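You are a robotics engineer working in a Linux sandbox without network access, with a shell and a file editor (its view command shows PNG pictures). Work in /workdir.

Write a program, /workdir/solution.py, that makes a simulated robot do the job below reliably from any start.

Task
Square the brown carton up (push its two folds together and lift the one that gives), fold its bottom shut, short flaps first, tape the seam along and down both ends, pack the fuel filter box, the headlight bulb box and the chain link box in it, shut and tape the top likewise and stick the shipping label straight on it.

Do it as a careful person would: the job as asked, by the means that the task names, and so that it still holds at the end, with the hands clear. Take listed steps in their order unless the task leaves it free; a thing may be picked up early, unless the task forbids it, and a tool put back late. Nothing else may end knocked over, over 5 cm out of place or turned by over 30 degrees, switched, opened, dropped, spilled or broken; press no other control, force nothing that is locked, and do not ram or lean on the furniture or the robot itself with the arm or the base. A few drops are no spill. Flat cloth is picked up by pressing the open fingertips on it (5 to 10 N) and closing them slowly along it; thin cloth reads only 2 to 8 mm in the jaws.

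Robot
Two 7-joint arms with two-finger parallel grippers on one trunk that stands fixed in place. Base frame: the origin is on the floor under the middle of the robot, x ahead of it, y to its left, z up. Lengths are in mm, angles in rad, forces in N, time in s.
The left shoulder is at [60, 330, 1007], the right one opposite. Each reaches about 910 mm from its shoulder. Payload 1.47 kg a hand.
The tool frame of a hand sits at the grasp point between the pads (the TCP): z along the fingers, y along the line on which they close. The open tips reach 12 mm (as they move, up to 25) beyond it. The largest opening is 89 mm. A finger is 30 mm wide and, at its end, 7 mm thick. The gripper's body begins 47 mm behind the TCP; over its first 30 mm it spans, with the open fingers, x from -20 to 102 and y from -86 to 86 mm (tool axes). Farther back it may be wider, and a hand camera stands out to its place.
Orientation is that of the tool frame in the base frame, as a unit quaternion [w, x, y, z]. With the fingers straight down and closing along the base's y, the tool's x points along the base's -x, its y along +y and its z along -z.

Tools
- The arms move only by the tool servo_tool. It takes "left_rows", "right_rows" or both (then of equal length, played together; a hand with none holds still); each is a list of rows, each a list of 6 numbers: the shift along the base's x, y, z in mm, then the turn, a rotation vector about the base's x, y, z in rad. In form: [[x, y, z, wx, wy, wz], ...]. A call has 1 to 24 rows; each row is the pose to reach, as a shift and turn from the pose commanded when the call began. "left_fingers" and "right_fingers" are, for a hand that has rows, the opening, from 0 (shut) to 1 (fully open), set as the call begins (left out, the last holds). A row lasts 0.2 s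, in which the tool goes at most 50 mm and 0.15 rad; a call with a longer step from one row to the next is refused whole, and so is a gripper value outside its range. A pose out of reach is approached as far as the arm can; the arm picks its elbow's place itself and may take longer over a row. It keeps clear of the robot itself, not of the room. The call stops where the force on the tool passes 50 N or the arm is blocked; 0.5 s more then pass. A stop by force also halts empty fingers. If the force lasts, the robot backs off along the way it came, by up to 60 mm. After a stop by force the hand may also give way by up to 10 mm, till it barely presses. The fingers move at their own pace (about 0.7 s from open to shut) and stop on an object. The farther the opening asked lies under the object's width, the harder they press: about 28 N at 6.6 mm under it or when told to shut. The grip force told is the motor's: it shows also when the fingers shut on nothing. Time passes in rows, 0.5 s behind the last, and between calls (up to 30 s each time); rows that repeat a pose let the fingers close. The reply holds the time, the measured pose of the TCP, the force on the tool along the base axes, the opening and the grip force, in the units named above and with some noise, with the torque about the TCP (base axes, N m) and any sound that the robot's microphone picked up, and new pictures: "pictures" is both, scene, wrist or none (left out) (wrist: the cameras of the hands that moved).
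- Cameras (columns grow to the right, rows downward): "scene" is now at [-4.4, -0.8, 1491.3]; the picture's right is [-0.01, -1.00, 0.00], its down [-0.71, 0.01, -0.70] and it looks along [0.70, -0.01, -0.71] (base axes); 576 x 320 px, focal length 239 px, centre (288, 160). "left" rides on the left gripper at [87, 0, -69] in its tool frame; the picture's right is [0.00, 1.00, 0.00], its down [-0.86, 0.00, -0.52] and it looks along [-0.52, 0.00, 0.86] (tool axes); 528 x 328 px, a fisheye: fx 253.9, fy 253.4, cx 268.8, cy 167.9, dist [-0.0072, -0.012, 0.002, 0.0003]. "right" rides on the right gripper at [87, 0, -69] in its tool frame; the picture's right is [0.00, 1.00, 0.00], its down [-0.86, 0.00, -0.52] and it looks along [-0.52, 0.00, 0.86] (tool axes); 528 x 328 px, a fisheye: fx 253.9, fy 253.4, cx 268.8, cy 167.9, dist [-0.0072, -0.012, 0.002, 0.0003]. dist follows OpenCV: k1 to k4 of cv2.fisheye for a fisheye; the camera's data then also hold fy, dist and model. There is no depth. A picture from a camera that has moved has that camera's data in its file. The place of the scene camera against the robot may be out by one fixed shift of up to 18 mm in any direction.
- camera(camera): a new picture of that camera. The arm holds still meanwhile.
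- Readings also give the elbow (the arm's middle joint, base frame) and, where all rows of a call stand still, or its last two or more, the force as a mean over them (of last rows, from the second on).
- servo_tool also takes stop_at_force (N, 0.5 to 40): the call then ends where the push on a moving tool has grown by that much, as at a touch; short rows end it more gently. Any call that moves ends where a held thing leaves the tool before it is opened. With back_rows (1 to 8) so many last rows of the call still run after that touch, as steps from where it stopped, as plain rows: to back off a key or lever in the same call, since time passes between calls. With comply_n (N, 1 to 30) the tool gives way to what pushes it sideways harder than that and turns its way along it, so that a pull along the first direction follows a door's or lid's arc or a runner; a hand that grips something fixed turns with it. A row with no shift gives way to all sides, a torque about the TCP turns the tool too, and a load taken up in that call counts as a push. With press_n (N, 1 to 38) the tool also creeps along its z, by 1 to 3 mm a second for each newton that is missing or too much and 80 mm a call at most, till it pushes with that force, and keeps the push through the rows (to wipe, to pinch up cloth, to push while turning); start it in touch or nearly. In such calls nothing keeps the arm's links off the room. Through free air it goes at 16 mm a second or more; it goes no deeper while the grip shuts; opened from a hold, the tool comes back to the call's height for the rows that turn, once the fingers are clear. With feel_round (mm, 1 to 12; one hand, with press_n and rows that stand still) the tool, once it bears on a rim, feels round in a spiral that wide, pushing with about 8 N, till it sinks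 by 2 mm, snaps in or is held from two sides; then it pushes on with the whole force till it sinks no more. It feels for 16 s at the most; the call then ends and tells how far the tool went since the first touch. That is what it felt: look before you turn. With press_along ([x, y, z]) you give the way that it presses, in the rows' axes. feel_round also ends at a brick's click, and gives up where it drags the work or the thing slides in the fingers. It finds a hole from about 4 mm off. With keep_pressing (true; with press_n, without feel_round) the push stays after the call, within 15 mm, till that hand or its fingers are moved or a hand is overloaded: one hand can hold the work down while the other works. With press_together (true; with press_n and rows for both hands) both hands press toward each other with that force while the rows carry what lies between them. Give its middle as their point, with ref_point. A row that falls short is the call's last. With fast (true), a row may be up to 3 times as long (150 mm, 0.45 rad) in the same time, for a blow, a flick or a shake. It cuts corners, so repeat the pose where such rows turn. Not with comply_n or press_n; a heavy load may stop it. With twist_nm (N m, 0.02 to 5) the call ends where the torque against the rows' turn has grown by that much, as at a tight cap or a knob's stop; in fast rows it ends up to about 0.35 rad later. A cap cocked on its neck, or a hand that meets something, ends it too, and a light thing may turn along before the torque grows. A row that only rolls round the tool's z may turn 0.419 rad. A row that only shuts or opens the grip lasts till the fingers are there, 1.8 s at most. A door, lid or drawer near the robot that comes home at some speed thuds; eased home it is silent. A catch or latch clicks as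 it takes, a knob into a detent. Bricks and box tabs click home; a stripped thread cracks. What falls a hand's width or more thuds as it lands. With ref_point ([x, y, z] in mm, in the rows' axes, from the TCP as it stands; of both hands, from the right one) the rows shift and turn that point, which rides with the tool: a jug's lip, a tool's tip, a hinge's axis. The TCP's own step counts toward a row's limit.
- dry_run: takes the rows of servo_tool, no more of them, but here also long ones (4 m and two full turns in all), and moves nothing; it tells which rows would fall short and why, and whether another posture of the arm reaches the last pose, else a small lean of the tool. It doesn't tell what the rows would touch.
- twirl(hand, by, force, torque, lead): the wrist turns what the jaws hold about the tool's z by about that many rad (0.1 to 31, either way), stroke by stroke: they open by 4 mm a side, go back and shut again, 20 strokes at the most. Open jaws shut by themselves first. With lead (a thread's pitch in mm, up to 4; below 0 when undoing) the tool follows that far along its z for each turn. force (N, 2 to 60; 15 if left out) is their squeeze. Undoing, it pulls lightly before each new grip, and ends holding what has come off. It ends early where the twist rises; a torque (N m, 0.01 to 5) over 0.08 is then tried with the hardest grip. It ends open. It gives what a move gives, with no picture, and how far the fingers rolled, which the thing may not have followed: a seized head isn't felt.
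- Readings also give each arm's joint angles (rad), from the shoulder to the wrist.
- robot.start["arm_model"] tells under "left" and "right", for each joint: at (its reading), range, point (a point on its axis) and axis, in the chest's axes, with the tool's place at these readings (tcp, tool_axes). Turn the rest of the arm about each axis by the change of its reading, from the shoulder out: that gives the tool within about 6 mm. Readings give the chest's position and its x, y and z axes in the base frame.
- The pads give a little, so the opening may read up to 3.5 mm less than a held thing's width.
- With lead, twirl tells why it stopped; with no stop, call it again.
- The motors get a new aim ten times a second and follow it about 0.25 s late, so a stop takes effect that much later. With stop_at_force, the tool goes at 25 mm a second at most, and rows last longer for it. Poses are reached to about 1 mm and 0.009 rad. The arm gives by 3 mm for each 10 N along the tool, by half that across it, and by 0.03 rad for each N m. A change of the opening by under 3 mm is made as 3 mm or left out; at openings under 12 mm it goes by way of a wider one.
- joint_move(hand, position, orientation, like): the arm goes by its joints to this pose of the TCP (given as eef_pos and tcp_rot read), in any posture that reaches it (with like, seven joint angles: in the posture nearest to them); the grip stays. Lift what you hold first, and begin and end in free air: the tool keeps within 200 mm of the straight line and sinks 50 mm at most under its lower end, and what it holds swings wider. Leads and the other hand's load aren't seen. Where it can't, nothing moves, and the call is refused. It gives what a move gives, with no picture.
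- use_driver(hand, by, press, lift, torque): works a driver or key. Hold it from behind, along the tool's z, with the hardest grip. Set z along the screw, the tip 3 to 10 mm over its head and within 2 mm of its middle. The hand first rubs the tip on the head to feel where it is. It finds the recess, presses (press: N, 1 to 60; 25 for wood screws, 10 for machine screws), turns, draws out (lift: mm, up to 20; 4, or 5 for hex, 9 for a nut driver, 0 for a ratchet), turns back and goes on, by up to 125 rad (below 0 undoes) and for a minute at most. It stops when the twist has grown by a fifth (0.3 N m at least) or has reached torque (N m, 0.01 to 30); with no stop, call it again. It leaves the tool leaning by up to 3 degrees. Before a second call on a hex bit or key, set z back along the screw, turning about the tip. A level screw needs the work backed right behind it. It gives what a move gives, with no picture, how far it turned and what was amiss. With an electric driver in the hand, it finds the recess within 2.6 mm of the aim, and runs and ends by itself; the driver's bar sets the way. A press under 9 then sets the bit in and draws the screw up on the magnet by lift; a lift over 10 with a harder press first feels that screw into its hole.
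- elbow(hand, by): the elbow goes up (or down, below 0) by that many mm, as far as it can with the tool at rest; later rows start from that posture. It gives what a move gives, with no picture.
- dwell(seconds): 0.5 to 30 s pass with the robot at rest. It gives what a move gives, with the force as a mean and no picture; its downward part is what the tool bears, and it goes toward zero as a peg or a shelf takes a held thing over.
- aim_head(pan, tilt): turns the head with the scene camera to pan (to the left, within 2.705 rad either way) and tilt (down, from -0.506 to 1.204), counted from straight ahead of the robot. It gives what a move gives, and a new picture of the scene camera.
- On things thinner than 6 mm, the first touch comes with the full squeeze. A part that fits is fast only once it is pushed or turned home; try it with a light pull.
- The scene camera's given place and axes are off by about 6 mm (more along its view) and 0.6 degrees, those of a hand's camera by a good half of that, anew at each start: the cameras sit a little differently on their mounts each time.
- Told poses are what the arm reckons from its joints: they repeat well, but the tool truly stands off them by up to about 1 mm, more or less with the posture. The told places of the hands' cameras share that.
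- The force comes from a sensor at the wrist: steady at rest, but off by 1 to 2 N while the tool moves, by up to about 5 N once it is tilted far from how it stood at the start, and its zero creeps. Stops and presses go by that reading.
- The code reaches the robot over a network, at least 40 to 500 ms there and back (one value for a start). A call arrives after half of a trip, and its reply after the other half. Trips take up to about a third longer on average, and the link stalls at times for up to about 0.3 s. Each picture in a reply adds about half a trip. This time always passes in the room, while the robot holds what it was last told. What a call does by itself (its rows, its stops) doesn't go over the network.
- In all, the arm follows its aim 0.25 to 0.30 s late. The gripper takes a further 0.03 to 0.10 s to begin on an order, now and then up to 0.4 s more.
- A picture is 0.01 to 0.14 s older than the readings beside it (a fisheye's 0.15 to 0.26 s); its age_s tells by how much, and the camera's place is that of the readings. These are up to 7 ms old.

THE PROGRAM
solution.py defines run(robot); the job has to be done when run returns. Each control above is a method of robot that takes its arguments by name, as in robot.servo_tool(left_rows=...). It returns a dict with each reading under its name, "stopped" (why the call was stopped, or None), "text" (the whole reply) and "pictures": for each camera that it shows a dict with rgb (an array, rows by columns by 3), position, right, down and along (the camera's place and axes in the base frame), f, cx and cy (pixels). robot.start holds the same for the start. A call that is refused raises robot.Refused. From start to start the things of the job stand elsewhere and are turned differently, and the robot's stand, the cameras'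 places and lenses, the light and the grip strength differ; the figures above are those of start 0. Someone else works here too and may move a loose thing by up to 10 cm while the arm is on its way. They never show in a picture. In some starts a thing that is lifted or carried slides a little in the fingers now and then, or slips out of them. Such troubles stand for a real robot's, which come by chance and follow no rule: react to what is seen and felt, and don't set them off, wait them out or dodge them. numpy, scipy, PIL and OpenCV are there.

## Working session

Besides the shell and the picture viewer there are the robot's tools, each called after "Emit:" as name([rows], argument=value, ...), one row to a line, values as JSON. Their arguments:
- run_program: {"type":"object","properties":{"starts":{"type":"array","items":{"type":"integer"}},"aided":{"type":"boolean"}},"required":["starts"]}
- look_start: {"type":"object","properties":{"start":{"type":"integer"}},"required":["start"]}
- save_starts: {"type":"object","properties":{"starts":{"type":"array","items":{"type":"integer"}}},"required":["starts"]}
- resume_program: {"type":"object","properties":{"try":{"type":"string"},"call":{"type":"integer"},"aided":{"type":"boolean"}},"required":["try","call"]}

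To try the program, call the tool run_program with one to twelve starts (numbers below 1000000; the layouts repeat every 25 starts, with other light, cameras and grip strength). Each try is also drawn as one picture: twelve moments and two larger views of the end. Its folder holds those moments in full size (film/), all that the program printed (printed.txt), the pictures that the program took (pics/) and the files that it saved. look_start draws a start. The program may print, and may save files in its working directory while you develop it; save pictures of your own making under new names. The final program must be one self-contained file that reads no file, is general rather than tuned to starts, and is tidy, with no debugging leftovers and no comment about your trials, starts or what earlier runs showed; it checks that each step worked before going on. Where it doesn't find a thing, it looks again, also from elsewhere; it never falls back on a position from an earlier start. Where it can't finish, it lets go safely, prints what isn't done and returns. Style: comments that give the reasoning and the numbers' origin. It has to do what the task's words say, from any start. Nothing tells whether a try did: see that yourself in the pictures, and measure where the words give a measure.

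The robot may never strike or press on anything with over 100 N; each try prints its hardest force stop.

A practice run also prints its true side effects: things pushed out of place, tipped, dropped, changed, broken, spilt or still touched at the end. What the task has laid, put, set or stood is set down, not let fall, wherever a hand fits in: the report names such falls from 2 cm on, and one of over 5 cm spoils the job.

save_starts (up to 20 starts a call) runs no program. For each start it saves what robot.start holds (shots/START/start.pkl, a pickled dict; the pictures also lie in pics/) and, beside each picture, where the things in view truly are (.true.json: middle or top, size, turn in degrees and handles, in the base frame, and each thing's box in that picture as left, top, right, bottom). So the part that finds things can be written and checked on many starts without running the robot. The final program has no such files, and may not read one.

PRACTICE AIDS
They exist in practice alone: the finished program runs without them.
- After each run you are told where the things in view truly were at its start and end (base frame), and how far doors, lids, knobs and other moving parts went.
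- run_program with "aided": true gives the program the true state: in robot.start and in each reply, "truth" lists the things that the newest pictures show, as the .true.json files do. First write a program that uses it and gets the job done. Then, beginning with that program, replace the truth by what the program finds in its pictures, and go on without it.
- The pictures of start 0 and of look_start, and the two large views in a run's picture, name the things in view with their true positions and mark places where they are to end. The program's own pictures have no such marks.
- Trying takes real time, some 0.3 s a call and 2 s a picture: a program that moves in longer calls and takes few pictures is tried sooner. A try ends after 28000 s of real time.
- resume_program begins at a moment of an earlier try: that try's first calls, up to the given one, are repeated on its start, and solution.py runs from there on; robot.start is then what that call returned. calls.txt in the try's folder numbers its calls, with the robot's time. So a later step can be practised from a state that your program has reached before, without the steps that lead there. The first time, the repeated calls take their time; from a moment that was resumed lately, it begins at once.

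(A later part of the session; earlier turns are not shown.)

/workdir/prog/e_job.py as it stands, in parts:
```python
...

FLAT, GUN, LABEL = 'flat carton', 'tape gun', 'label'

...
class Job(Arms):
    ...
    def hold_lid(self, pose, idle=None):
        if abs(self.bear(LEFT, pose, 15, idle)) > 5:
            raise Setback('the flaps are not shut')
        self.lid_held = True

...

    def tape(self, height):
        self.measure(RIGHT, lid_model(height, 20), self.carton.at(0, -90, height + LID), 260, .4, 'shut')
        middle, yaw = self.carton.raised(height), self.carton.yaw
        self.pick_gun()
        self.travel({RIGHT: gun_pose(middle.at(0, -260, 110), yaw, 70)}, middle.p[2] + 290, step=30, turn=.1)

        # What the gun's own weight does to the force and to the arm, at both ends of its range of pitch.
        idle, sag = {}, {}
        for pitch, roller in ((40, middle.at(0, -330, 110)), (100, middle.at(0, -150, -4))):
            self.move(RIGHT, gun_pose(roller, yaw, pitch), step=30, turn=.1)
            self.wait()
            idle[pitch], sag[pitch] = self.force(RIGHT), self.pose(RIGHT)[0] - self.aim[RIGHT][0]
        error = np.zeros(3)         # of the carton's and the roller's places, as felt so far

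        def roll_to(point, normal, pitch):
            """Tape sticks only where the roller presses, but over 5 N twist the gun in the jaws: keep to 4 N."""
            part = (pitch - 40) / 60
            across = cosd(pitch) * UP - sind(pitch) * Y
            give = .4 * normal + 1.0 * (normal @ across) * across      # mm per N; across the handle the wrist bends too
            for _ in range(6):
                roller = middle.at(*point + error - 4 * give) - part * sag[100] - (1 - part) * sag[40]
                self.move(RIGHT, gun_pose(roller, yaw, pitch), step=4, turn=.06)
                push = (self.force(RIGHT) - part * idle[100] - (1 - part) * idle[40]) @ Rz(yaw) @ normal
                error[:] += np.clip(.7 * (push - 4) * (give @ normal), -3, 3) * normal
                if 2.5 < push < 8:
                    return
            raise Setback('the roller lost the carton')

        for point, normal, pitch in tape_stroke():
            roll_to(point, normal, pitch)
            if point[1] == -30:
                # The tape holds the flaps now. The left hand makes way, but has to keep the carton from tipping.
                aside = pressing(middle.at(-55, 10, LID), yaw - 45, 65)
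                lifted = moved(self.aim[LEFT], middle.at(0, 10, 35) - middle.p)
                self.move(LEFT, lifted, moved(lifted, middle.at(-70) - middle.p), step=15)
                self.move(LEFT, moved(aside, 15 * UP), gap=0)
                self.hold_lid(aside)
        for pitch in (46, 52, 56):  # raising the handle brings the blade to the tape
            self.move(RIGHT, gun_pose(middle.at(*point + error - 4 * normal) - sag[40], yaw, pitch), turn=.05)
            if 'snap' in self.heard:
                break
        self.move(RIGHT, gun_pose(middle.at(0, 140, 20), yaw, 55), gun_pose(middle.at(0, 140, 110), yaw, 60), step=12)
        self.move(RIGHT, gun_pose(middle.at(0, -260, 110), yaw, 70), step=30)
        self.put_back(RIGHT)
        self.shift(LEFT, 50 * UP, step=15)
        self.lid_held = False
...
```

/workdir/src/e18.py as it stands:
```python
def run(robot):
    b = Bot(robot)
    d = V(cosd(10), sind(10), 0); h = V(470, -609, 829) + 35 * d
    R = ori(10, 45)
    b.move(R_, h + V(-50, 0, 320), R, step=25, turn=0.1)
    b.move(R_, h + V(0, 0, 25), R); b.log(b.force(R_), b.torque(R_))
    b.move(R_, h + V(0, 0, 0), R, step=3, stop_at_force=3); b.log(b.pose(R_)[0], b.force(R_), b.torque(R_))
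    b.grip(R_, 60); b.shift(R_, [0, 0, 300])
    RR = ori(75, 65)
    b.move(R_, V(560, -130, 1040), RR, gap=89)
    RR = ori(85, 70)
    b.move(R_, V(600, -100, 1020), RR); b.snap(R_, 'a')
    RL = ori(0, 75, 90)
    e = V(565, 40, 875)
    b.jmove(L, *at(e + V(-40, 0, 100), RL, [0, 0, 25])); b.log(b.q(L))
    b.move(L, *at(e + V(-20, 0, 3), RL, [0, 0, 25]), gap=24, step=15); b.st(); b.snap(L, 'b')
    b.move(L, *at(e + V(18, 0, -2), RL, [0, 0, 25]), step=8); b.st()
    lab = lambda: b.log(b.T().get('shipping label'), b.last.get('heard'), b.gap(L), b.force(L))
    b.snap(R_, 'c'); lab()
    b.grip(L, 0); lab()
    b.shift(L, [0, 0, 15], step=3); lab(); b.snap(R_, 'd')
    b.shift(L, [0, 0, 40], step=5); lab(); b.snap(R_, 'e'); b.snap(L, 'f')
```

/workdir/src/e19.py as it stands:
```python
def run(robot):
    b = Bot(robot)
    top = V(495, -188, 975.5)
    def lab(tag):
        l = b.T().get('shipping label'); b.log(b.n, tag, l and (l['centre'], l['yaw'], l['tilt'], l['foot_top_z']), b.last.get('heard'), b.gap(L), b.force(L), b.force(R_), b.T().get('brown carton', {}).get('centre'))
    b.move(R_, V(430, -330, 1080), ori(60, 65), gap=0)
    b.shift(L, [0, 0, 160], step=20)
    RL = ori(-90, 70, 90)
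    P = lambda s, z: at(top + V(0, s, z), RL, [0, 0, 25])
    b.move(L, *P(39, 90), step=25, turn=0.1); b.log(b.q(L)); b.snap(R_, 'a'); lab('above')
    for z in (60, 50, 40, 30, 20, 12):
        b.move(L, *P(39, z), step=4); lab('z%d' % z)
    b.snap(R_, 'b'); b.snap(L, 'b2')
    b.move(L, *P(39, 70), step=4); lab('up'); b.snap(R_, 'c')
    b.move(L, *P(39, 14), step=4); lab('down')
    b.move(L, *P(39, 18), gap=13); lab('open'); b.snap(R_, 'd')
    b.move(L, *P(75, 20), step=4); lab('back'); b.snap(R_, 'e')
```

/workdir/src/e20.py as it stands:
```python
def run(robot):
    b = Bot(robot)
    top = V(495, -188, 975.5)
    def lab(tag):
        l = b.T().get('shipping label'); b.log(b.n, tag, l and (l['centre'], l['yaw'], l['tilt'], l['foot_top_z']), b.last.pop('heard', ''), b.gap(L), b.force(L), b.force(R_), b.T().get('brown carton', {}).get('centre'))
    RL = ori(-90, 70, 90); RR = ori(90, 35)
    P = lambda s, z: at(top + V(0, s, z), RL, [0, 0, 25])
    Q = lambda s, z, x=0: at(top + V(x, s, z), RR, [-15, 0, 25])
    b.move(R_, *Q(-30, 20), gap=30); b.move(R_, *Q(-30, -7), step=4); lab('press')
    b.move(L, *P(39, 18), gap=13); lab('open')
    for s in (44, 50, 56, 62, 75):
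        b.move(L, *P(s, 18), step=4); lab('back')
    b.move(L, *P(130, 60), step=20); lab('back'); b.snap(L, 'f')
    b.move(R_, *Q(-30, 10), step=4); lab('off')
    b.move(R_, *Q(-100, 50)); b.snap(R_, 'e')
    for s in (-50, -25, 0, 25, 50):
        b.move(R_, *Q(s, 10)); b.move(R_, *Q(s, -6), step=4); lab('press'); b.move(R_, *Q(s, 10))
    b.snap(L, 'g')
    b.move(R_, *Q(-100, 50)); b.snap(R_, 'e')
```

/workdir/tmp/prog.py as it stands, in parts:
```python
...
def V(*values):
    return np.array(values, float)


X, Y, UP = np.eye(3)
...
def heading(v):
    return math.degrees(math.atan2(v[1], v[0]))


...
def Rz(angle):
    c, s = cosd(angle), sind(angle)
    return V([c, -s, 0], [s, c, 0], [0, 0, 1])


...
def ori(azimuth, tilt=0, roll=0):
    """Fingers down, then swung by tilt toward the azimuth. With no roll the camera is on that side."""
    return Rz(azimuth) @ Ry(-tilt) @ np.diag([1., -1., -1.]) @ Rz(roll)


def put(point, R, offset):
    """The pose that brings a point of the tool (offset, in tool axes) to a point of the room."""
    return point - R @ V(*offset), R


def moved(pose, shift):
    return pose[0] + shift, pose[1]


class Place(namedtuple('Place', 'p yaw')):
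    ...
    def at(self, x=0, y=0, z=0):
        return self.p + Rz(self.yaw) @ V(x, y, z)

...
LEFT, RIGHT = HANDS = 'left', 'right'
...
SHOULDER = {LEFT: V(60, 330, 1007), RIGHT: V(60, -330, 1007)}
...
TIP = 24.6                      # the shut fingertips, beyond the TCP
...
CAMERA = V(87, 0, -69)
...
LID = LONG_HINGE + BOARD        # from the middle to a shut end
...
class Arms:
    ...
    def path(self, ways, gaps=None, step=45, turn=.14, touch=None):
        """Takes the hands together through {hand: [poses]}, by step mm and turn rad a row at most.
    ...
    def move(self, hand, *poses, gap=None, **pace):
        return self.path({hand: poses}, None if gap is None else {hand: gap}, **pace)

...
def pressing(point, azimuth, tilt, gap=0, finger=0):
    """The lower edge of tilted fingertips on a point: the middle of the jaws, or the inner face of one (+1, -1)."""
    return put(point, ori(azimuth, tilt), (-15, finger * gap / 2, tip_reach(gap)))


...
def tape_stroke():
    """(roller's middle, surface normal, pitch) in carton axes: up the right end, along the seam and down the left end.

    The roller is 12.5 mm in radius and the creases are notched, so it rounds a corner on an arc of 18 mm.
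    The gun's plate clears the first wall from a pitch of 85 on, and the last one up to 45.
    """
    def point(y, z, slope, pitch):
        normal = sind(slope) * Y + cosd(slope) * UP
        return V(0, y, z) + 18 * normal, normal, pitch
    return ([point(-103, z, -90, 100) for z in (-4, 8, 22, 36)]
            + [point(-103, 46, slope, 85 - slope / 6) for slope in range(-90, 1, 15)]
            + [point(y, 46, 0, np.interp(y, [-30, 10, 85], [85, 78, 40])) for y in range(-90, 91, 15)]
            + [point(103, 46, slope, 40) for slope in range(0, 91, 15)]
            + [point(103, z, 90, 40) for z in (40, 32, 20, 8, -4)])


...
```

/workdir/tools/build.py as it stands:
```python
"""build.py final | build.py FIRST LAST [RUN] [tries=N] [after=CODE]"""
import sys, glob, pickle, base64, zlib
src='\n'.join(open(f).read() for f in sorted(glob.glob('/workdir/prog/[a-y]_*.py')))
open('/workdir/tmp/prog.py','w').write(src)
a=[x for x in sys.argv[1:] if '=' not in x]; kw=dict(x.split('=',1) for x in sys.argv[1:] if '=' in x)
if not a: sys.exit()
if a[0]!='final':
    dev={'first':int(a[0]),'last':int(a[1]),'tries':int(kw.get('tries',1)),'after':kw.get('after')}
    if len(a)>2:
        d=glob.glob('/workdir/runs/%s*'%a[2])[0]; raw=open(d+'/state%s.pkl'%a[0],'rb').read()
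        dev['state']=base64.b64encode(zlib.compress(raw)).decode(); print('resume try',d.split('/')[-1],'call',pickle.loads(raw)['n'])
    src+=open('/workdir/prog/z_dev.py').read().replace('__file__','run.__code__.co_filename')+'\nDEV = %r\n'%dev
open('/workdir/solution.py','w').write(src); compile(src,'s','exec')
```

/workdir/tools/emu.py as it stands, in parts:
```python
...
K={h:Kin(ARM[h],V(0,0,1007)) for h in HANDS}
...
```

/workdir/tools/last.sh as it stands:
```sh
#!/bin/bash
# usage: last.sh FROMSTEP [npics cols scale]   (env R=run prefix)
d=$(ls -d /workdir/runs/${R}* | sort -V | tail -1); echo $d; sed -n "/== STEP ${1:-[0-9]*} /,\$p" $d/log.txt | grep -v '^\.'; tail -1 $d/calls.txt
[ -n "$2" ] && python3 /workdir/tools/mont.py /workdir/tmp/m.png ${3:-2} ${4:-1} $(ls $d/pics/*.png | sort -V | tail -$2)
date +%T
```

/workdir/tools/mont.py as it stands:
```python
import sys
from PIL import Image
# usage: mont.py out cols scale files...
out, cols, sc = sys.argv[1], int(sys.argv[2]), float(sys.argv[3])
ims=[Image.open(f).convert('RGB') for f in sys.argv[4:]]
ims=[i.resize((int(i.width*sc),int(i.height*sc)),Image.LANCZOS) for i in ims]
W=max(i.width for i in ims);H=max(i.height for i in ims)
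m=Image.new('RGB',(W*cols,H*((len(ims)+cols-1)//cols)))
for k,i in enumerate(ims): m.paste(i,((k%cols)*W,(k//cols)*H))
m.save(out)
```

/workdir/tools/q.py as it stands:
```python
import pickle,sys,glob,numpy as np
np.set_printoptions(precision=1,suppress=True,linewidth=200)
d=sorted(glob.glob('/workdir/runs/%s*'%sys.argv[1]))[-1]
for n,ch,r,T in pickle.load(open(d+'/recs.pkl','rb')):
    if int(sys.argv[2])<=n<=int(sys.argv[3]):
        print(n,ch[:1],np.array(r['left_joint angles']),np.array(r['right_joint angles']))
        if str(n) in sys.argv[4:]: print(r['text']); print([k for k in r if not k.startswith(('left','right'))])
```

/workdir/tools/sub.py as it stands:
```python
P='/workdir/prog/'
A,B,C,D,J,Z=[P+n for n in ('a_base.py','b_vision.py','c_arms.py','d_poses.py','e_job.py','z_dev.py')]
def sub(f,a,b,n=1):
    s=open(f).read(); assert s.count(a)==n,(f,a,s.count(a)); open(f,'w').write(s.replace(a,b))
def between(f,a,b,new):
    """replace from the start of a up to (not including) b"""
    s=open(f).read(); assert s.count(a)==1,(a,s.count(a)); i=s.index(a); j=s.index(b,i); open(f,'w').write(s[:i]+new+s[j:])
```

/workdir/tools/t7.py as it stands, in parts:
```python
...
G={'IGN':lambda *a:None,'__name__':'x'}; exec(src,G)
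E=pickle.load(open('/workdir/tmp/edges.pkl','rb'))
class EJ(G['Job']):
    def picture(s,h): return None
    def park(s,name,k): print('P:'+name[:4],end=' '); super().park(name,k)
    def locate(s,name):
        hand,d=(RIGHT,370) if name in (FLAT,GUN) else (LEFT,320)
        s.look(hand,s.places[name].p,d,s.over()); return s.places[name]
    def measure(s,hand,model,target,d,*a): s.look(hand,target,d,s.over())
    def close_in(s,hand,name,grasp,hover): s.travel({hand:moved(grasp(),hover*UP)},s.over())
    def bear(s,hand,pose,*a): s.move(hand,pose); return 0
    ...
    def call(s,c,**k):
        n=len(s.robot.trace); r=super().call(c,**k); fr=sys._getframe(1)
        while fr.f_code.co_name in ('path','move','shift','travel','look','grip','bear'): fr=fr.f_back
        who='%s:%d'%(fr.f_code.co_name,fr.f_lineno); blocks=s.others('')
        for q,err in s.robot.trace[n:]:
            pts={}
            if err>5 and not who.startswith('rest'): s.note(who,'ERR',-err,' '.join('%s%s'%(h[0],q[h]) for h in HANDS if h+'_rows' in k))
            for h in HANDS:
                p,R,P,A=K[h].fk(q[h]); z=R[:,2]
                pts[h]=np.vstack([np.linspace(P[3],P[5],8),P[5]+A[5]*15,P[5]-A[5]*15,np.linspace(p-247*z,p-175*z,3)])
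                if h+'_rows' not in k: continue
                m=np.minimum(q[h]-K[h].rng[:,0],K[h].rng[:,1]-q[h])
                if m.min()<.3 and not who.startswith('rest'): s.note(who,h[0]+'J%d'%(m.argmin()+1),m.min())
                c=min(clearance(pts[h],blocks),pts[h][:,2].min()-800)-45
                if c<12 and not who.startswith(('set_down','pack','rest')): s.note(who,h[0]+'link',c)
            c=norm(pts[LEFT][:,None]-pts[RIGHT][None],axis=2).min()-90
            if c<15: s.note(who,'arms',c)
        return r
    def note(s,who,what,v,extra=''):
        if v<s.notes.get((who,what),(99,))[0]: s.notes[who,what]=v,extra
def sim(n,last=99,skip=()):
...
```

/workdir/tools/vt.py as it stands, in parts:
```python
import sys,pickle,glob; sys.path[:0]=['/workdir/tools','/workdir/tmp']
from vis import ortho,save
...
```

```bash
cd /workdir && cat src/e16.py src/e17.py; sed -n 1,200p src/base0.py | grep -n "class Kin" -A45; grep -n "joint\|like" src/e13.py src/e18.py src/e19.py src/e20.py | head -20
```

```text
def run(robot):
    b = Bot(robot)
    c = V(494, -188, 924); t = V(0, 1, 0); s = V(1, 0, 0)
    def F0(a): return V(-0.9, -0.9, -3) + V(0.3, 1.2, 0.5) * (100 - a) / 60
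    def go(ss, z, a, **kw):
        rep = b.move(R_, *gun_pose(c + ss * t + (z + 3) * UP, t, a), **kw)
        p, R = b.pose(R_); F = b.force(R_) - F0(a); G = R @ ori(0, 45).T; r = p + G @ V(202, -33, -3.5) - c; T = b.T(); C = T.get('brown carton'); g = T.get('red tape gun')
        b.log(b.n, 'cmd %.1f %.1f %d' % (ss, z, a), 'roller', r, 'F', F, 'M %.2f' % (b.torque(R_) @ s), rep.get('heard'), C and C['centre'])
        return F
    b.shift(L, [0, 10, 30], step=10); b.shift(L, [-70, 0, 0])
    RL = ori(-45, 65); hold = at(c + V(-55, 10, 51.5), RL, [-15, 0, 24.5])
    b.path({L: [up(hold, 25)]}, {L: 0}); b.path({L: [up(hold, -9)]}, step=5)
    dz = 0
    for ss, a in ((10, 78), (50, 60), (85, 40), (104, 40)):
        F = go(ss, 63 + dz, a, step=6); dz += (F[2] - 4.5) * (0.25 + 1.0 * cosd(a) ** 2)
    for a in (0, 15, 30, 45, 60, 75, 90):
        F = go(108.5 + (11.5 + dz) * sind(a), 51.5 + (11.5 + dz) * cosd(a), 40, step=4); dz += (F[1] * sind(a) + F[2] * cosd(a) - 4) * 0.5
    for z in (46, 40, 32, 22, 12, 2, -8, -18, -28, -38):
        F = go(120 + dz, z, 40, step=4); dz += (F[1] - 4) * 0.8
    go(140, -10, 40, step=6); go(180, 20, 50, step=6); go(200, 60, 60, step=6); go(100, 160, 70); go(-200, 160, 90)
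    b.shift(L, [0, 0, 50]); b.move(L, V(440, 60, 1000), ori(-80, 75)); b.snap(L, 'd')
def run(robot):
    b = Bot(robot)
    c = V(494, -188, 924); t = V(0, 1, 0); s = V(1, 0, 0)
    b.cmd[R_] = gun_pose(c + 114.6 * t + 5 * UP, t, 40)
    def F0(a): return V(-0.9, -0.9, -3) + V(0.3, 1.2, 0.5) * (100 - a) / 60
    def go(ss, z, a, **kw):
        rep = b.move(R_, *gun_pose(c + ss * t + (z + 3) * UP, t, a), **kw)
        p, R = b.pose(R_); F = b.force(R_) - F0(a); G = R @ ori(0, 45).T; r = p + G @ V(202, -33, -3.5) - c; T = b.T(); C = T.get('brown carton'); g = T.get('red tape gun')
        b.log(b.n, 'cmd %.1f %.1f %d' % (ss, z, a), 'roller', r, 'F', F, 'M %.2f' % (b.torque(R_) @ s), rep.get('heard'), C and C['centre'])
        return F
    for a in (44, 48, 52, 56, 60, 65, 70, 75, 80): go(114.6 + max(0, a - 56) * .8, 0, a)
    go(140, 0, 70, step=6); go(180, 20, 70, step=6); go(200, 60, 70, step=6)
26:class Kin:
27-    def __init__(s, m, chest):
28-        s.at = np.array(m['at']); s.rng = np.array(m['range']); s.pt = np.array(m['point']) + chest
29-        s.ax = np.array([unit(a) for a in m['axis']]); s.tcp = np.array(m['tcp']) + chest
30-        s.R0 = Rot.from_matrix(np.array(m['tool_axes']).T).as_matrix()
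31-        s.K = [np.cross(np.eye(3), a) for a in s.ax]
32-    def fk(s, q):
33-        R = np.eye(3); t = np.zeros(3); P = []; A = []
34-        for i in range(7):
35-            P.append(R @ s.pt[i] + t); A.append(R @ s.ax[i])
36-            d = q[i] - s.at[i]; K = s.K[i]
37-            Ri = np.eye(3) + math.sin(d) * K + (1 - math.cos(d)) * K @ K
38-            t = t + R @ (s.pt[i] - Ri @ s.pt[i]); R = R @ Ri
39-        return R @ s.tcp + t, R @ s.R0, np.array(P), np.array(A)
40-    def ik(s, p, R, q, pull=0.1, n=60):
41-        q = np.array(q, float)
42-        for it in range(n):
43-            p1, R1, P, A = s.fk(q)
44-            e = np.r_[(p - p1) / 300, logR(R @ R1.T)]
45-            J = np.vstack([np.cross(A, p1 - P).T / 300, A.T])
46-            Ji = J.T @ np.linalg.inv(J @ J.T + 1e-3 * np.eye(6))
47-            g = np.zeros(7); g[2] = -q[2]
48-            g += 8 * (np.maximum(s.rng[:, 0] + .4 - q, 0) - np.maximum(q - s.rng[:, 1] + .4, 0))
49-            dq = Ji @ e + (pull if it < n - 8 else 0) * (np.eye(7) - Ji @ J) @ g
50-            q = np.clip(q + dq * min(1, 0.4 / (abs(dq).max() + 1e-9)), s.rng[:, 0], s.rng[:, 1])
51-        p1, R1, P, A = s.fk(q)
52-        return q, norm(p - p1) + 300 * norm(logR(R @ R1.T))
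53-    def posture(s, p, R):
54-        best = None
55-        az = math.atan2(p[1] - s.pt[0][1], p[0] - s.pt[0][0]) * s.ax[0][2]
56-        for j7 in (0, 2, -2):
57-            for j6 in (1.2, -0.3):
58-                q, e = s.ik(p, R, [az, 0, 0, 1.5, 0, j6, j7], pull=0.3)
59-                c = e + abs(q[2]) + abs(q[4]) + 0.3 * abs(q[6])
60-                if best is None or c < best[0]: best = (c, q, e)
61-        return best[1], best[2]
62-
63-def interp(a, b, t):
64-    return a[0] + (b[0] - a[0]) * t, rv(logR(b[1] @ a[1].T) * t) @ a[1]
65-
66-class Bot:
67-    def __init__(s, robot):
68-        s.r = robot; s.last = robot.start; s.cmd = {}; s.n = 0
69-        for h in (L, R_): s.sync(h)
70-        m = robot.start.get('arm_model') or ARM
71-        s.kin = {h: Kin(m[h], V(0, 0, 1007)) for h in (L, R_)}
```

```bash
cd /workdir && python3 - <<'E'
import sys; sys.path[:0]=['/workdir/tools']
from sub import *
between(J,"                # The tape holds the flaps now.","        for pitch in (46, 52, 56)","""                self.make_way(middle)
""")
sub(J,"    def tape(self, height):",'''    def make_way(self, middle):
        """Once the tape holds the flaps the left hand leaves the seam, but still has to keep the carton from tipping.

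        It lies down in the plane of its arm: that way the wrist bends downward, under the path of the right forearm.
        """
        point = middle.at(-55, 10, LID)
        azimuth = heading(point - SHOULDER[LEFT])
        lifted = moved(self.aim[LEFT], middle.at(0, 10, 35) - middle.p)
        self.move(LEFT, lifted, step=15)
        self.move(LEFT, moved(lifted, -60 * X), pressing(point + 35 * UP - 70 * Rz(azimuth) @ X, azimuth, 35),
                  pressing(point + 15 * UP, azimuth, 70), gap=0)
        self.hold_lid(pressing(point, azimuth, 70))

    def tape(self, height):''')
E
cat > tools/t8.py <<'E'
"""trace joints of some steps on the stand-in: t8.py layout first last"""
from t7 import *
import t7
def trace(n,first,last,show=True,skip=()):
    orig=EJ.call
    def call(s,c,**k):
        r=orig(s,c,**k); fr=sys._getframe(1)
        while fr.f_code.co_name in ('path','move','shift','travel','look','grip','bear'): fr=fr.f_back
        f=fr
        while f.f_code.co_name!='sim': f=f.f_back
        if c!='dwell' and f.f_locals['i']>=first: print('%s:%d'%(fr.f_code.co_name,fr.f_lineno),*[h[0]+str(s.robot.q[h]) for h in HANDS if h+'_rows' in k or k.get('hand')==h])
        return r
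    EJ.call=call
    print(sim(n,last,skip)[0])
if __name__=='__main__': trace(*map(int,sys.argv[1:4]))
E
python3 tools/build.py; cd tools; python3 t8.py 0 4 4 | awk '!/roll_to/ || NR%4==0'
```

```text
measure:16 r[-0.2 -0.4  0.3  2.1  0.1  1.2  0.1]
close_in:17 r[-0.3  0.3 -0.4  1.9  1.1  0.9 -1.7]
pick_gun:1059 r[-0.3  0.4 -0.4  1.9  1.3  0.8 -1.9]
pick_gun:1060 r[-0.3  0.5 -0.3  1.9  1.4  0.8 -2.1]
take:823 r[-0.3  0.5 -0.3  1.9  1.4  0.8 -2.1]
take:825 r[-0.3  0.5 -0.3  1.9  1.4  0.8 -2.1]
take:828 r[-0.3  0.4 -0.4  1.9  1.2  0.8 -1.9]
tape:1088 r[-0.1 -0.  -0.3  1.5  0.2  1.2 -2. ]
tape:1088 r[ 0.4 -0.5 -0.3  2.1 -0.6  0.8 -3. ]
tape:1093 r[ 0.2 -0.5 -0.   2.3 -1.1  0.8 -2.8]
tape:1093 r[ 0.6 -0.6 -0.7  2.4 -0.3  0.5 -3. ]
roll_to:1105 r[ 0.5 -0.6 -0.6  2.4 -0.3  0.4 -2.9]
roll_to:1105 r[ 0.6 -0.6 -0.5  2.3 -0.3  0.6 -2.9]
roll_to:1105 r[ 0.5 -0.6 -0.3  2.2 -0.4  0.7 -2.8]
roll_to:1105 r[ 0.5 -0.5 -0.2  2.2 -0.5  0.7 -2.7]
make_way:1079 l[ 0.9  0.3 -0.5  1.7  1.   1.  -1.6]
make_way:1080 l[ 1.   0.3 -0.2  2.3 -0.1 -0.7  0.1]
hold_lid:1050 l[ 1.   0.3 -0.2  2.3 -0.1 -0.7  0.1]
roll_to:1105 r[ 0.5 -0.4  0.   2.1 -0.6  0.9 -2.5]
roll_to:1105 r[ 0.6  0.2  0.4  1.6 -1.   1.4 -2.3]
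roll_to:1105 r[ 0.8  0.5  0.4  1.2 -1.2  1.7 -2.4]
roll_to:1105 r[ 0.9  0.6  0.4  1.2 -1.3  1.7 -2.4]
roll_to:1105 r[ 0.8  0.6  0.4  1.2 -1.2  1.7 -2.3]
tape:1117 r[ 0.8  0.5  0.4  1.4 -1.2  1.6 -2.2]
tape:1117 r[ 0.7  0.4  0.4  1.5 -1.1  1.5 -2.2]
tape:1117 r[ 0.6  0.3  0.4  1.6 -1.1  1.4 -2.1]
tape:1120 r[ 0.7  0.3  0.4  1.2 -1.   1.6 -2.3]
tape:1121 r[ 0.4 -0.5 -0.3  2.1 -0.6  0.8 -3. ]
put_back:1067 r[ 0.   0.1 -0.6  1.3  0.5  1.3 -1.8]
put_back:1067 r[-0.2  0.5 -0.5  1.9  1.4  0.9 -2. ]
set_down:833 r[-0.2  0.6 -0.5  1.9  1.4  0.9 -2. ]
set_down:833 r[-0.2  0.6 -0.5  1.9  1.5  0.9 -2.1]
set_down:837 r[-0.2  0.6 -0.5  1.9  1.5  0.9 -2.1]
put_back:1069 r[-0.1  0.4 -0.6  1.9  1.3  0.9 -1.9]
tape:1123 l[ 1.   0.2 -0.2  2.3 -0.1 -0.6  0.1]
rest:513 l[ 0.7 -0.7 -0.4  2.3 -0.2  1.1 -0.2]
unwind:449 l[ 0.2 -0.6 -0.1  2.3  0.1  1.1 -0.4]
['1:call:7 ERR -1.9e+02 l[ 0.1  0.8  0.2 -0.   0.   2.4 -0.3]', '1:call:7 lJ4 0.05 ', '4:call:7 rJ7 0.05 ']
```

```bash
cd /workdir && python3 - <<'E'
import sys; sys.path[:0]=['/workdir/tools']
from sub import *
sub(J,"((40, middle.at(0, -330, 110)), (100, middle.at(0, -150, -4)))","((40, middle.at(0, -330, 110)), (95, middle.at(0, -150, -4)))")
sub(J,"(pitch - 40) / 60","(pitch - 40) / 55")
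sub(J,"sag[100]","sag[95]"); sub(J,"idle[100]","idle[95]")
sub(D,"-90, 100) for z","-90, 95) for z"); sub(D,"85 - slope / 6","85 - slope / 9")
E
python3 tools/build.py 3 4 041
```

```text
resume try 041_start2 call 63
```

Emit:
resume_program(try="041_start2", call=63, aided=true)

```text
start 2: the program ran to its end; ended at 288 s after 70 calls; force stops 0; side effects: lot carton front bottom is still touched; lot gun is still touched; picture: runs/043_start2/film.png
truly, at the start (base frame, mm): brown carton middle [550.0, -185.0, 802.0], turned -90.0 degrees; fuel filter box middle [477.0, 179.0, 822.0], turned -147.0 degrees; brown carton inside top [508.0, -185.0, 878.0], turned -90.0 degrees; headlight bulb box middle [433.0, 63.0, 820.0], turned -59.0 degrees; chain link box middle [627.0, 164.0, 814.0], turned -51.0 degrees; shipping label middle [622.0, 40.0, 875.0], turned -90.0 degrees; brown carton left bottom flap middle [468.0, -155.0, 808.0], turned to 0.0 degrees (shut 90.0, open 0.0); brown carton front bottom flap middle [464.0, -185.0, 802.0], turned to 0.0 degrees (shut 90.0, open 0.0); brown carton back bottom flap middle [464.0, -335.0, 811.0], turned to 0.0 degrees (shut 90.0, open 0.0); brown carton left wall middle [550.0, -155.0, 808.0], turned to 2.0 degrees (shut 90.0, open 0.0); brown carton back wall middle [550.0, -335.0, 811.0], turned to 178.0 degrees (shut 90.0, open 0.0); brown carton left top flap middle [632.0, -155.0, 808.0], turned to 0.0 degrees (shut 90.0, open 0.0); label stand middle [640.0, 40.0, 837.0], turned -90.0 degrees; brown carton front top flap middle [636.0, -185.0, 802.0], turned to 0.0 degrees (shut 90.0, open 0.0); brown carton back top flap middle [636.0, -335.0, 811.0], turned to 0.0 degrees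 (shut 90.0, open 0.0)
truly, at the end (base frame, mm): brown carton middle [426.0, -177.0, 924.0], turned -91.0 degrees; fuel filter box middle [477.0, 179.0, 822.0], turned -147.0 degrees; brown carton inside top [503.0, -178.0, 966.0], turned -91.0 degrees; headlight bulb box middle [433.0, 63.0, 820.0], turned -59.0 degrees; chain link box middle [627.0, 164.0, 814.0], turned -51.0 degrees; shipping label middle [622.0, 40.0, 875.0], turned -90.0 degrees; brown carton front bottom flap middle [464.0, -177.0, 972.0], turned to 90.3 degrees (shut 90.0, open 0.0); brown carton left bottom flap middle [503.0, -112.0, 968.0], turned to 90.0 degrees (shut 90.0, open 0.0); red tape gun middle [505.0, -43.0, 1122.0], turned -91.0 degrees; brown carton back bottom flap middle [542.0, -185.0, 972.0], turned to 90.2 degrees (shut 90.0, open 0.0); brown carton left wall middle [505.0, -74.0, 924.0], turned to 87.8 degrees (shut 90.0, open 0.0); brown carton front top flap middle [426.0, -177.0, 838.0], turned to -0.9 degrees (shut 90.0, open 0.0); brown carton back wall middle [580.0, -185.0, 924.0], turned to 92.2 degrees (shut 90.0, open 0.0); brown carton right wall middle [501.0, -288.0, 924.0], turned to 87.8 degrees (shut 90.0, open 0.0); brown carton left top flap middle [505.0, -74.0, 841.0], turned to 0.0 degrees (shut 90.0, open 0.0); brown carton back top flap middle [579.0, -185.0, 838.0], turned to 1.7 degrees (shut 90.0, open 0.0)
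truly, parts that move: brown carton left bottom flap turns from 90 (shut) to 0 (open) degrees: 0 at the start, 0 to 90 on the way, 90 at the end; brown carton front bottom flap turns from 90 (shut) to 0 (open) degrees: 0 at the start, 0 to 90.3 on the way, 90.3 at the end; brown carton back bottom flap turns from 90 (shut) to 0 (open) degrees: 0 at the start, 0 to 90.3 on the way, 90.2 at the end; brown carton left wall turns from 90 (shut) to 0 (open) degrees: 2 at the start, 2 to 89.6 on the way, 87.8 at the end; brown carton back wall turns from 90 (shut) to 0 (open) degrees: 178 at the start, 90.4 to 178 on the way, 92.2 at the end; brown carton left top flap turns from 90 (shut) to 0 (open) degrees: 0 at the start, 0 to 0 on the way, 0 at the end; brown carton front top flap turns from 90 (shut) to 0 (open) degrees: 0 at the start, -1.2 to 1.7 on the way, -0.9 at the end; brown carton back top flap turns from 90 (shut) to 0 (open) degrees: 0 at the start, -0.9 to 2.1 on the way, 1.7 at the end
SETBACK tape the bottom a pose is out of reach
```

```bash
cd /workdir && tools/last.sh 3 | tail -n +12
```

```text
 80 bear:527   l[F 3,-1,5] R[544,-195,1000|F -4.1,-1.2,15.6|g0] bbf90 lbf90 lw88 rbf90 C 424,-177,924 y-91 t90  
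 82 fold:1044   L[501,-106,1008|F 0.8,-3.4,5.7|g48] r[F -1,0,15] bbf90 fbf81 lbf90 lw88 rbf90 C 425,-177,924 y-91 t90  
 83 bear:522   L[501,-106,1001|F -0.5,-1.6,7.8|g48] r[F -1,0,15] bbf90 fbf90 lbf90 lw88 rbf90 C 425,-177,924 y-91 t90  
 84 bear:527   L[501,-106,1000|F -0.3,-1.2,11.8|g48] r[F -1,0,14]   
 85 bear:527   L[502,-106,1000|F -1.8,0.1,14.7|g48] r[F 0,0,14]   
 86 fold:1046   l[F -1,-0,15] R[543,-255,1052|F -0.5,-0.5,0.6|g0] bbf90 btf2 fbf90 lbf90 lw88 rbf90 C 426,-177,924 y-91 t90  
== STEP 4 tape the bottom call 86 195s
 # match carton 0.70 502.3,-179.4 -1.2 moved 1.5,1.4
 # match tape gun 0.89 470.7,-606.9 10.2 moved 1.2,1.7
 93 pick_gun:1059   l[F -1,-1,14] R[504,-601,894|F -1.1,-0.2,1.0|g60]   
 94 pick_gun:1060   l[F -1,-1,14] R[504,-601,834|F -1.1,-0.1,1.0|g60]   
 95 take:823 grip  l[F -1,-0,15] R[504,-601,832|F -2.3,-0.2,1.1|g22]   
 96 take:828   l[F -1,-0,14] R[504,-600,913|F -0.9,-0.4,-3.2|g22]   
 99 tape:1093   l[F -0,-1,14] R[494,-376,1189|F -1.2,0.3,-3.0|g22]   
 101 tape:1093   l[F -2,1,15] R[494,-379,1118|F -0.7,0.0,-3.2|g22]   
 103 roll_to:1105   l[F -1,-1,15] R[494,-347,1119|F -1.4,-3.3,-2.6|g22] bbf90 btf2 fbf90 lbf90 lw88 rbf90 C 427,-177,924 y-91 t90  
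 104 roll_to:1105   l[F -0,-0,14] R[494,-346,1130|F -1.3,-3.6,-3.3|g22]   
 105 roll_to:1105   l[F -1,-0,14] R[495,-346,1144|F -1.3,-3.5,-3.7|g22]   
 106 roll_to:1105   l[F -1,0,15] R[495,-346,1158|F -1.2,-3.6,-3.5|g22]   
 107 roll_to:1105   l[F -1,0,15] R[495,-345,1168|F -1.5,-4.0,-3.1|g22] bbf90 btf2 fbf90 lbf90 lw88 rbf90 C 427,-176,924 y-91 t90  
 108 roll_to:1105   l[F -1,0,15] R[495,-339,1176|F -0.9,-4.4,-1.1|g22] bbf90 btf2 fbf90 lbf90 lw88 rbf90 C 427,-177,924 y-91 t90 heard rip 
 109 roll_to:1105   l[F -1,-0,14] R[495,-332,1180|F -1.0,-2.1,-2.0|g22]   
 110 roll_to:1105   l[F -1,0,14] R[495,-331,1180|F -1.3,-3.1,-0.7|g22]   
 111 roll_to:1105   l[F -1,0,14] R[495,-323,1184|F -1.1,-3.1,-1.2|g22]   
 112 roll_to:1105   l[F -0,-1,14] R[495,-315,1188|F -1.4,-1.9,1.1|g22]   
 113 roll_to:1105   l[F -1,-0,14] R[495,-305,1189|F -0.7,-0.6,0.0|g22]   
 114 roll_to:1105   l[F -1,-1,15] R[496,-296,1190|F -1.1,-0.5,-1.7|g22]   
 115 roll_to:1105   l[F -1,-0,14] R[496,-295,1190|F -0.9,-0.6,-0.4|g22]   
 116 roll_to:1105   l[F -1,-1,14] R[496,-283,1190|F -0.9,-0.7,2.2|g22]   
 117 roll_to:1105   l[F -0,-1,14] R[496,-268,1190|F -0.9,-1.0,4.1|g22]  heard rip 
 118 roll_to:1105   l[F -1,-0,15] R[497,-252,1190|F -0.9,-0.6,1.7|g22]  heard rip 
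 119 roll_to:1105   l[F -1,-0,14] R[497,-237,1190|F -1.2,-0.4,1.1|g22]  heard rip 
 120 roll_to:1105   l[F -0,-0,14] R[497,-222,1190|F -0.9,-0.6,0.4|g22]  heard rip 
 121 make_way:1079   L[500,-94,1022|F -0.2,-0.3,-0.2|g48] bbf90 fbf90 lbf90 lw88 rbf90 C 424,-177,924 y-91 t90  
 122 make_way:1080   L[436,-154,1013|F -0.3,-0.2,-0.1|g0]   
 123 bear:522   L[436,-154,996|F -1.5,2.8,8.8|g0] bbf90 fbf90 lbf90 lw88 rbf90 C 425,-177,924 y-91 t90  
 124 bear:527   L[437,-154,996|F -2.0,3.6,12.5|g0] bbf90 fbf90 lbf90 lw88 rbf90 C 426,-177,924 y-91 t90  
 125 bear:527   L[437,-154,996|F -1.5,3.7,13.9|g0]   
 126 roll_to:1105   l[F -1,3,14] R[498,-198,1191|F -0.9,-0.4,1.0|g22]  heard rip 
 127 roll_to:1105   l[F -1,3,14] R[498,-173,1191|F -0.9,-0.5,0.8|g22]   
 128 roll_to:1105   l[F -1,3,14] R[499,-142,1190|F -1.3,-0.7,3.5|g22]  heard rip 
 129 roll_to:1105   l[F -1,3,13] R[500,-100,1186|F -1.2,-0.9,3.1|g22]  heard rip 
 130 roll_to:1105   l[F -0,2,14] R[501,-59,1178|F -0.9,-0.2,2.0|g22]  heard rip 
 131 roll_to:1105   l[F -1,2,14] R[502,-20,1167|F -1.0,-0.1,1.1|g22]  heard rip 
 132 roll_to:1105   l[F -1,3,14] R[502,12,1155|F -0.9,-0.5,1.5|g22]  heard rip 
!! SETBACK tape the bottom a pose is out of reach
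 133 dev:0   l[F -1,3,14] bbf90 fbf90 lbf90 lw88 C 426,-177,924 y-91 t90  
133 287.6 s camera
03:03:11
```

```bash
cd /workdir && python3 tools/q.py 043 96 103;  python3 tools/q.py 043 126 132 132; python3 - <<'E'
import sys; sys.path[:0]=['/workdir/tools']
from emu import *
np.set_printoptions(precision=2)
print(K[RIGHT].rng.T)
E
```

```text
96 ['take:828'] [ 0.7  0.2 -0.1  1.9  1.   0.8 -1.6] [ 0.5  0.1 -1.2  2.3  1.3  0.7 -1.9]
97 ['travel:507'] [ 0.7  0.2 -0.1  1.9  1.   0.8 -1.6] [ 0.3 -0.4 -0.6  1.8 -0.1  1.1 -1.7]
98 ['travel:507'] [ 0.7  0.2 -0.1  1.9  1.   0.8 -1.6] [ 0.5 -0.7 -0.4  2.2 -0.8  0.9 -2.9]
99 ['tape:1093'] [ 0.7  0.2 -0.1  1.9  1.   0.8 -1.6] [ 0.4 -0.7 -0.1  2.4 -1.2  1.  -2.7]
100 ['wait:443'] [ 0.7  0.2 -0.1  1.9  1.   0.8 -1.6] [ 0.4 -0.7 -0.1  2.4 -1.2  1.  -2.7]
101 ['tape:1093'] [ 0.7  0.2 -0.1  1.9  1.   0.8 -1.6] [ 0.6 -0.8 -0.6  2.5 -0.7  0.6 -2.7]
102 ['wait:443'] [ 0.7  0.2 -0.1  1.9  1.   0.8 -1.6] [ 0.6 -0.8 -0.6  2.5 -0.7  0.6 -2.7]
103 ['roll_to:1105'] [ 0.7  0.2 -0.1  1.9  1.   0.8 -1.6] [ 0.6 -0.8 -0.5  2.5 -0.7  0.6 -2.7]
126 ['roll_to:1105'] [ 0.8  0.3  0.1  2.4  0.  -0.8 -0. ] [ 0.6 -0.5 -0.1  2.2 -0.7  0.9 -2.4]
127 ['roll_to:1105'] [ 0.8  0.3  0.1  2.4  0.  -0.8 -0. ] [ 0.6 -0.5 -0.1  2.1 -0.7  1.  -2.4]
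128 ['roll_to:1105'] [ 0.8  0.3  0.1  2.4  0.  -0.8 -0. ] [ 0.6 -0.4  0.   2.1 -0.7  1.  -2.3]
129 ['roll_to:1105'] [ 0.8  0.3  0.1  2.4  0.  -0.8 -0. ] [ 0.7 -0.2  0.1  1.9 -0.8  1.2 -2.3]
130 ['roll_to:1105'] [ 0.8  0.3  0.1  2.4  0.  -0.8 -0. ] [ 0.7 -0.1  0.2  1.8 -0.9  1.3 -2.3]
131 ['roll_to:1105'] [ 0.8  0.3  0.1  2.4  0.  -0.8 -0. ] [ 0.7  0.1  0.3  1.7 -1.   1.5 -2.3]
132 ['roll_to:1105'] [ 0.8  0.3  0.1  2.4  0.  -0.8 -0. ] [ 0.8  0.2  0.3  1.5 -1.1  1.6 -2.3]
clock: 287.4
left_eef_pos: [437.6, -154.1, 995.7]
left_tcp_rot: [0.257, 0.729, -0.358, 0.524]
left_force: [-0.8, 3.0, 13.5]
left_ft_torque: [-0.16, -0.16, 0.01]
left_finger_gap: 0.0
left_gripper_force: 21.8
left_joint angles: [0.838, 0.286, 0.075, 2.391, 0.005, -0.78, -0.024]
left_elbow: [146.1, 229.1, 1273.0]
right_eef_pos: [502.4, 12.5, 1154.6]
right_tcp_rot: [0.351, -0.134, 0.858, -0.351]
right_force: [-0.9, -0.5, 1.5]
right_ft_torque: [-0.14, 0.09, 0.08]
right_finger_gap: 22.1
right_gripper_force: 27.7
right_joint angles: [0.803, 0.229, 0.286, 1.534, -1.086, 1.611, -2.276]
right_elbow: [129.1, -237.0, 1281.1]
right hand out of reach, approached as far as the arm can: row 11 (row 11: the arm would meet the other arm; short by 6.0 mm and 0.017 rad)
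right joints allow a turn about the tool's z of: [5.236, -0.698]
chest position: [-0.2, 0.2, 1007.1]
chest axes: [[1.0, 0.0, 0.0002], [0.0, 1.0, -0.0001], [-0.0002, 0.0001, 1.0]]
head pan, tilt: [0.003, 0.878]
heard: rip
['stopped', 'text', 'clock', 'chest position', 'chest axes', 'head pan, tilt', 'taken', 'heard']
[[-3.05 -2.02 -3.05 -0.05 -3.05 -1.66 -3.05]
 [ 3.05  2.06  3.05  3.16  3.05  3.11  3.05]]
```

```bash
cd /workdir && python3 - <<'E'
import sys; sys.path[:0]=['/workdir/tools']
from sub import *
between(J,"        It lies down in the plane of its arm","    def tape(self, height):",'''        It lies down in the plane of its arm, so that the wrist bends downward, and then swings and rolls away from
        the path of the right hand's camera.
        """
        point = middle.at(-58, 0, LID)
        azimuth = heading(point - SHOULDER[LEFT])
        hold = put(point, ori(azimuth + AZ, TI, RO), (-15, 7, TIP))
        lifted = moved(self.aim[LEFT], middle.at(0, 10, 35) - middle.p)
        self.move(LEFT, lifted, step=15)
        self.move(LEFT, moved(lifted, -60 * X), *(pressing(point + V(-45, 55, 25), azimuth, tilt) for tilt in (35, 70)),
                  moved(hold, V(-20, 15, 20)), moved(hold, 15 * UP), gap=0)
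        self.hold_lid(hold)

''')
sub(J,"FLAT, GUN, LABEL =","AZ,TI,RO=15,72,40\nFLAT, GUN, LABEL =")
s=open('tools/t7.py').read()
s=s.replace("pts={}\n","pts={}; hp={}\n").replace("                if h+'_rows' not in k: continue\n","                hp[h]=np.vstack([pts[h],p+R@CAMERA,np.linspace(p-175*z,p-70*z,4)])\n                if h+'_rows' not in k: continue\n")
s=s.replace("c=norm(pts[LEFT][:,None]-pts[RIGHT][None],axis=2).min()-90\n            if c<15: s.note(who,'arms',c)","D=norm(hp[LEFT][:,None]-hp[RIGHT][None],axis=2); c=D.min()-90\n            if c<ARMS[0]: s.note(who,'arms',c,'%d,%d'%np.unravel_index(D.argmin(),D.shape))").replace("class EJ","ARMS=[20]\nclass EJ")
open('tools/t7.py','w').write(s)
E
python3 tools/build.py; cd tools; python3 - <<'E'
from t7 import *
print(ori(-34,72,40)@V(102,0,0), ori(-34,72,40)@V(0,7,0))
ARMS[0]=90
for a in ((0,70,0),(15,72,40),(15,72,60),(25,72,50),(20,78,50),(30,78,60)):
    G['AZ'],G['TI'],G['RO']=a
    for n in (2,0):
        o,j=sim(n,10,(5,6,7,8)); 
        def best(st): 
            l=[x.split() for x in o if x.startswith(st) and ' arms ' in x]; return ' '.join(min(l,key=lambda x:float(x[2])))
        print(a,n,j.bench.p[:2],best('4:'),'|',best('10:'),'|',best('3:'),[x for x in o if 'lJ' in x or 'ERR' in x or 'link' in x])
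E
```

```text
[-16.6 -67.9  74.3] [-4.2 -3.7 -4.3]
(0, 70, 0) 2 [ 500. -180.] 4:tape:1120 arms -15 11,13 | 10:roll_to:1108 arms -50 3,6 | 3:fold:1045 arms -4.3 13,13 ['10:tape:1091 ERR -35 r[ 2.9  0.7 -3.   2.5 -0.4  0.5 -3. ]', '10:tape:1096 ERR -57 r[ 3.   0.6 -3.   2.7 -0.   0.2 -3. ]', '10:roll_to:1108 ERR -56 r[ 3.   0.6 -3.   2.7 -0.   0.2 -3. ]', '10:tape:1124 ERR -45 r[ 3.   0.7 -3.   2.4 -0.4  0.6 -3. ]', '10:put_back:1068 ERR -50 r[ 3.   0.7 -3.   2.4 -0.3  0.7 -3. ]']
(0, 70, 0) 0 [ 540. -170.] 4:roll_to:1108 arms -13 13,13 | 10:roll_to:1108 arms -13 13,13 | 3:fold:1045 arms -4.4 13,13 []
(15, 72, 40) 2 [ 500. -180.] 4:make_way:1083 arms 2.4 13,13 | 10:roll_to:1108 arms -30 3,4 | 3:fold:1045 arms -4.3 13,13 ['10:tape:1091 ERR -35 r[ 2.9  0.7 -3.   2.5 -0.4  0.5 -3. ]', '10:tape:1096 ERR -57 r[ 3.   0.6 -3.   2.7 -0.   0.2 -3. ]', '10:roll_to:1108 ERR -56 r[ 3.   0.6 -3.   2.7 -0.   0.2 -3. ]', '10:tape:1124 ERR -45 r[ 3.   0.7 -3.   2.4 -0.4  0.6 -3. ]', '10:put_back:1068 ERR -50 r[ 3.   0.7 -3.   2.4 -0.3  0.7 -3. ]']
(15, 72, 40) 0 [ 540. -170.] 4:make_way:1083 arms 1.6 13,13 | 10:make_way:1083 arms 1.6 13,13 | 3:fold:1045 arms -4.4 13,13 []
(15, 72, 60) 2 [ 500. -180.] 4:make_way:1083 arms 2.4 13,13 | 10:roll_to:1108 arms -24 3,4 | 3:fold:1045 arms -4.3 13,13 ['10:tape:1091 ERR -35 r[ 2.9  0.7 -3.   2.5 -0.4  0.5 -3. ]', '10:tape:1096 ERR -57 r[ 3.   0.6 -3.   2.7 -0.   0.2 -3. ]', '10:roll_to:1108 ERR -56 r[ 3.   0.6 -3.   2.7 -0.   0.2 -3. ]', '10:tape:1124 ERR -45 r[ 3.   0.7 -3.   2.4 -0.4  0.6 -3. ]', '10:put_back:1068 ERR -50 r[ 3.   0.7 -3.   2.4 -0.3  0.7 -3. ]']
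(15, 72, 60) 0 [ 540. -170.] 4:make_way:1083 arms 3.9 13,13 | 10:make_way:1083 arms 3.8 13,13 | 3:fold:1045 arms -4.4 13,13 []
(25, 72, 50) 2 [ 500. -180.] 4:make_way:1083 arms 2.4 13,13 | 10:roll_to:1108 arms -16 2,3 | 3:fold:1045 arms -4.3 13,13 ['10:tape:1091 ERR -35 r[ 2.9  0.7 -3.   2.5 -0.4  0.5 -3. ]', '10:tape:1096 ERR -57 r[ 3.   0.6 -3.   2.7 -0.   0.2 -3. ]', '10:roll_to:1108 ERR -56 r[ 3.   0.6 -3.   2.7 -0.   0.2 -3. ]', '10:tape:1124 ERR -45 r[ 3.   0.7 -3.   2.4 -0.4  0.6 -3. ]', '10:put_back:1068 ERR -50 r[ 3.   0.7 -3.   2.4 -0.3  0.7 -3. ]']
(25, 72, 50) 0 [ 540. -170.] 4:make_way:1083 arms 3.9 13,13 | 10:make_way:1083 arms 3.8 13,13 | 3:fold:1045 arms -4.4 13,13 []
(20, 78, 50) 2 [ 500. -180.] 4:make_way:1083 arms 2.4 13,13 | 10:roll_to:1108 arms -17 2,3 | 3:fold:1045 arms -4.3 13,13 ['10:tape:1091 ERR -35 r[ 2.9  0.7 -3.   2.5 -0.4  0.5 -3. ]', '10:tape:1096 ERR -57 r[ 3.   0.6 -3.   2.7 -0.   0.2 -3. ]', '10:roll_to:1108 ERR -56 r[ 3.   0.6 -3.   2.7 -0.   0.2 -3. ]', '10:tape:1124 ERR -45 r[ 3.   0.7 -3.   2.4 -0.4  0.6 -3. ]', '10:put_back:1068 ERR -50 r[ 3.   0.7 -3.   2.4 -0.3  0.7 -3. ]']
(20, 78, 50) 0 [ 540. -170.] 4:make_way:1083 arms 3.9 13,13 | 10:make_way:1083 arms 3.8 13,13 | 3:fold:1045 arms -4.4 13,13 []
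(30, 78, 60) 2 [ 500. -180.] 4:make_way:1083 arms 2.4 13,13 | 10:make_way:1083 arms 2.4 13,13 | 3:fold:1045 arms -4.3 13,13 ['10:tape:1091 ERR -35 r[ 2.9  0.7 -3.   2.5 -0.4  0.5 -3. ]', '10:tape:1096 ERR -57 r[ 3.   0.6 -3.   2.7 -0.   0.2 -3. ]', '10:roll_to:1108 ERR -56 r[ 3.   0.6 -3.   2.7 -0.   0.2 -3. ]', '10:tape:1124 ERR -45 r[ 3.   0.7 -3.   2.4 -0.4  0.6 -3. ]', '10:put_back:1068 ERR -50 r[ 3.   0.7 -3.   2.4 -0.3  0.7 -3. ]']
(30, 78, 60) 0 [ 540. -170.] 4:make_way:1083 arms 3.9 13,13 | 10:make_way:1083 arms 3.8 13,13 | 3:fold:1045 arms -4.4 13,13 []
```

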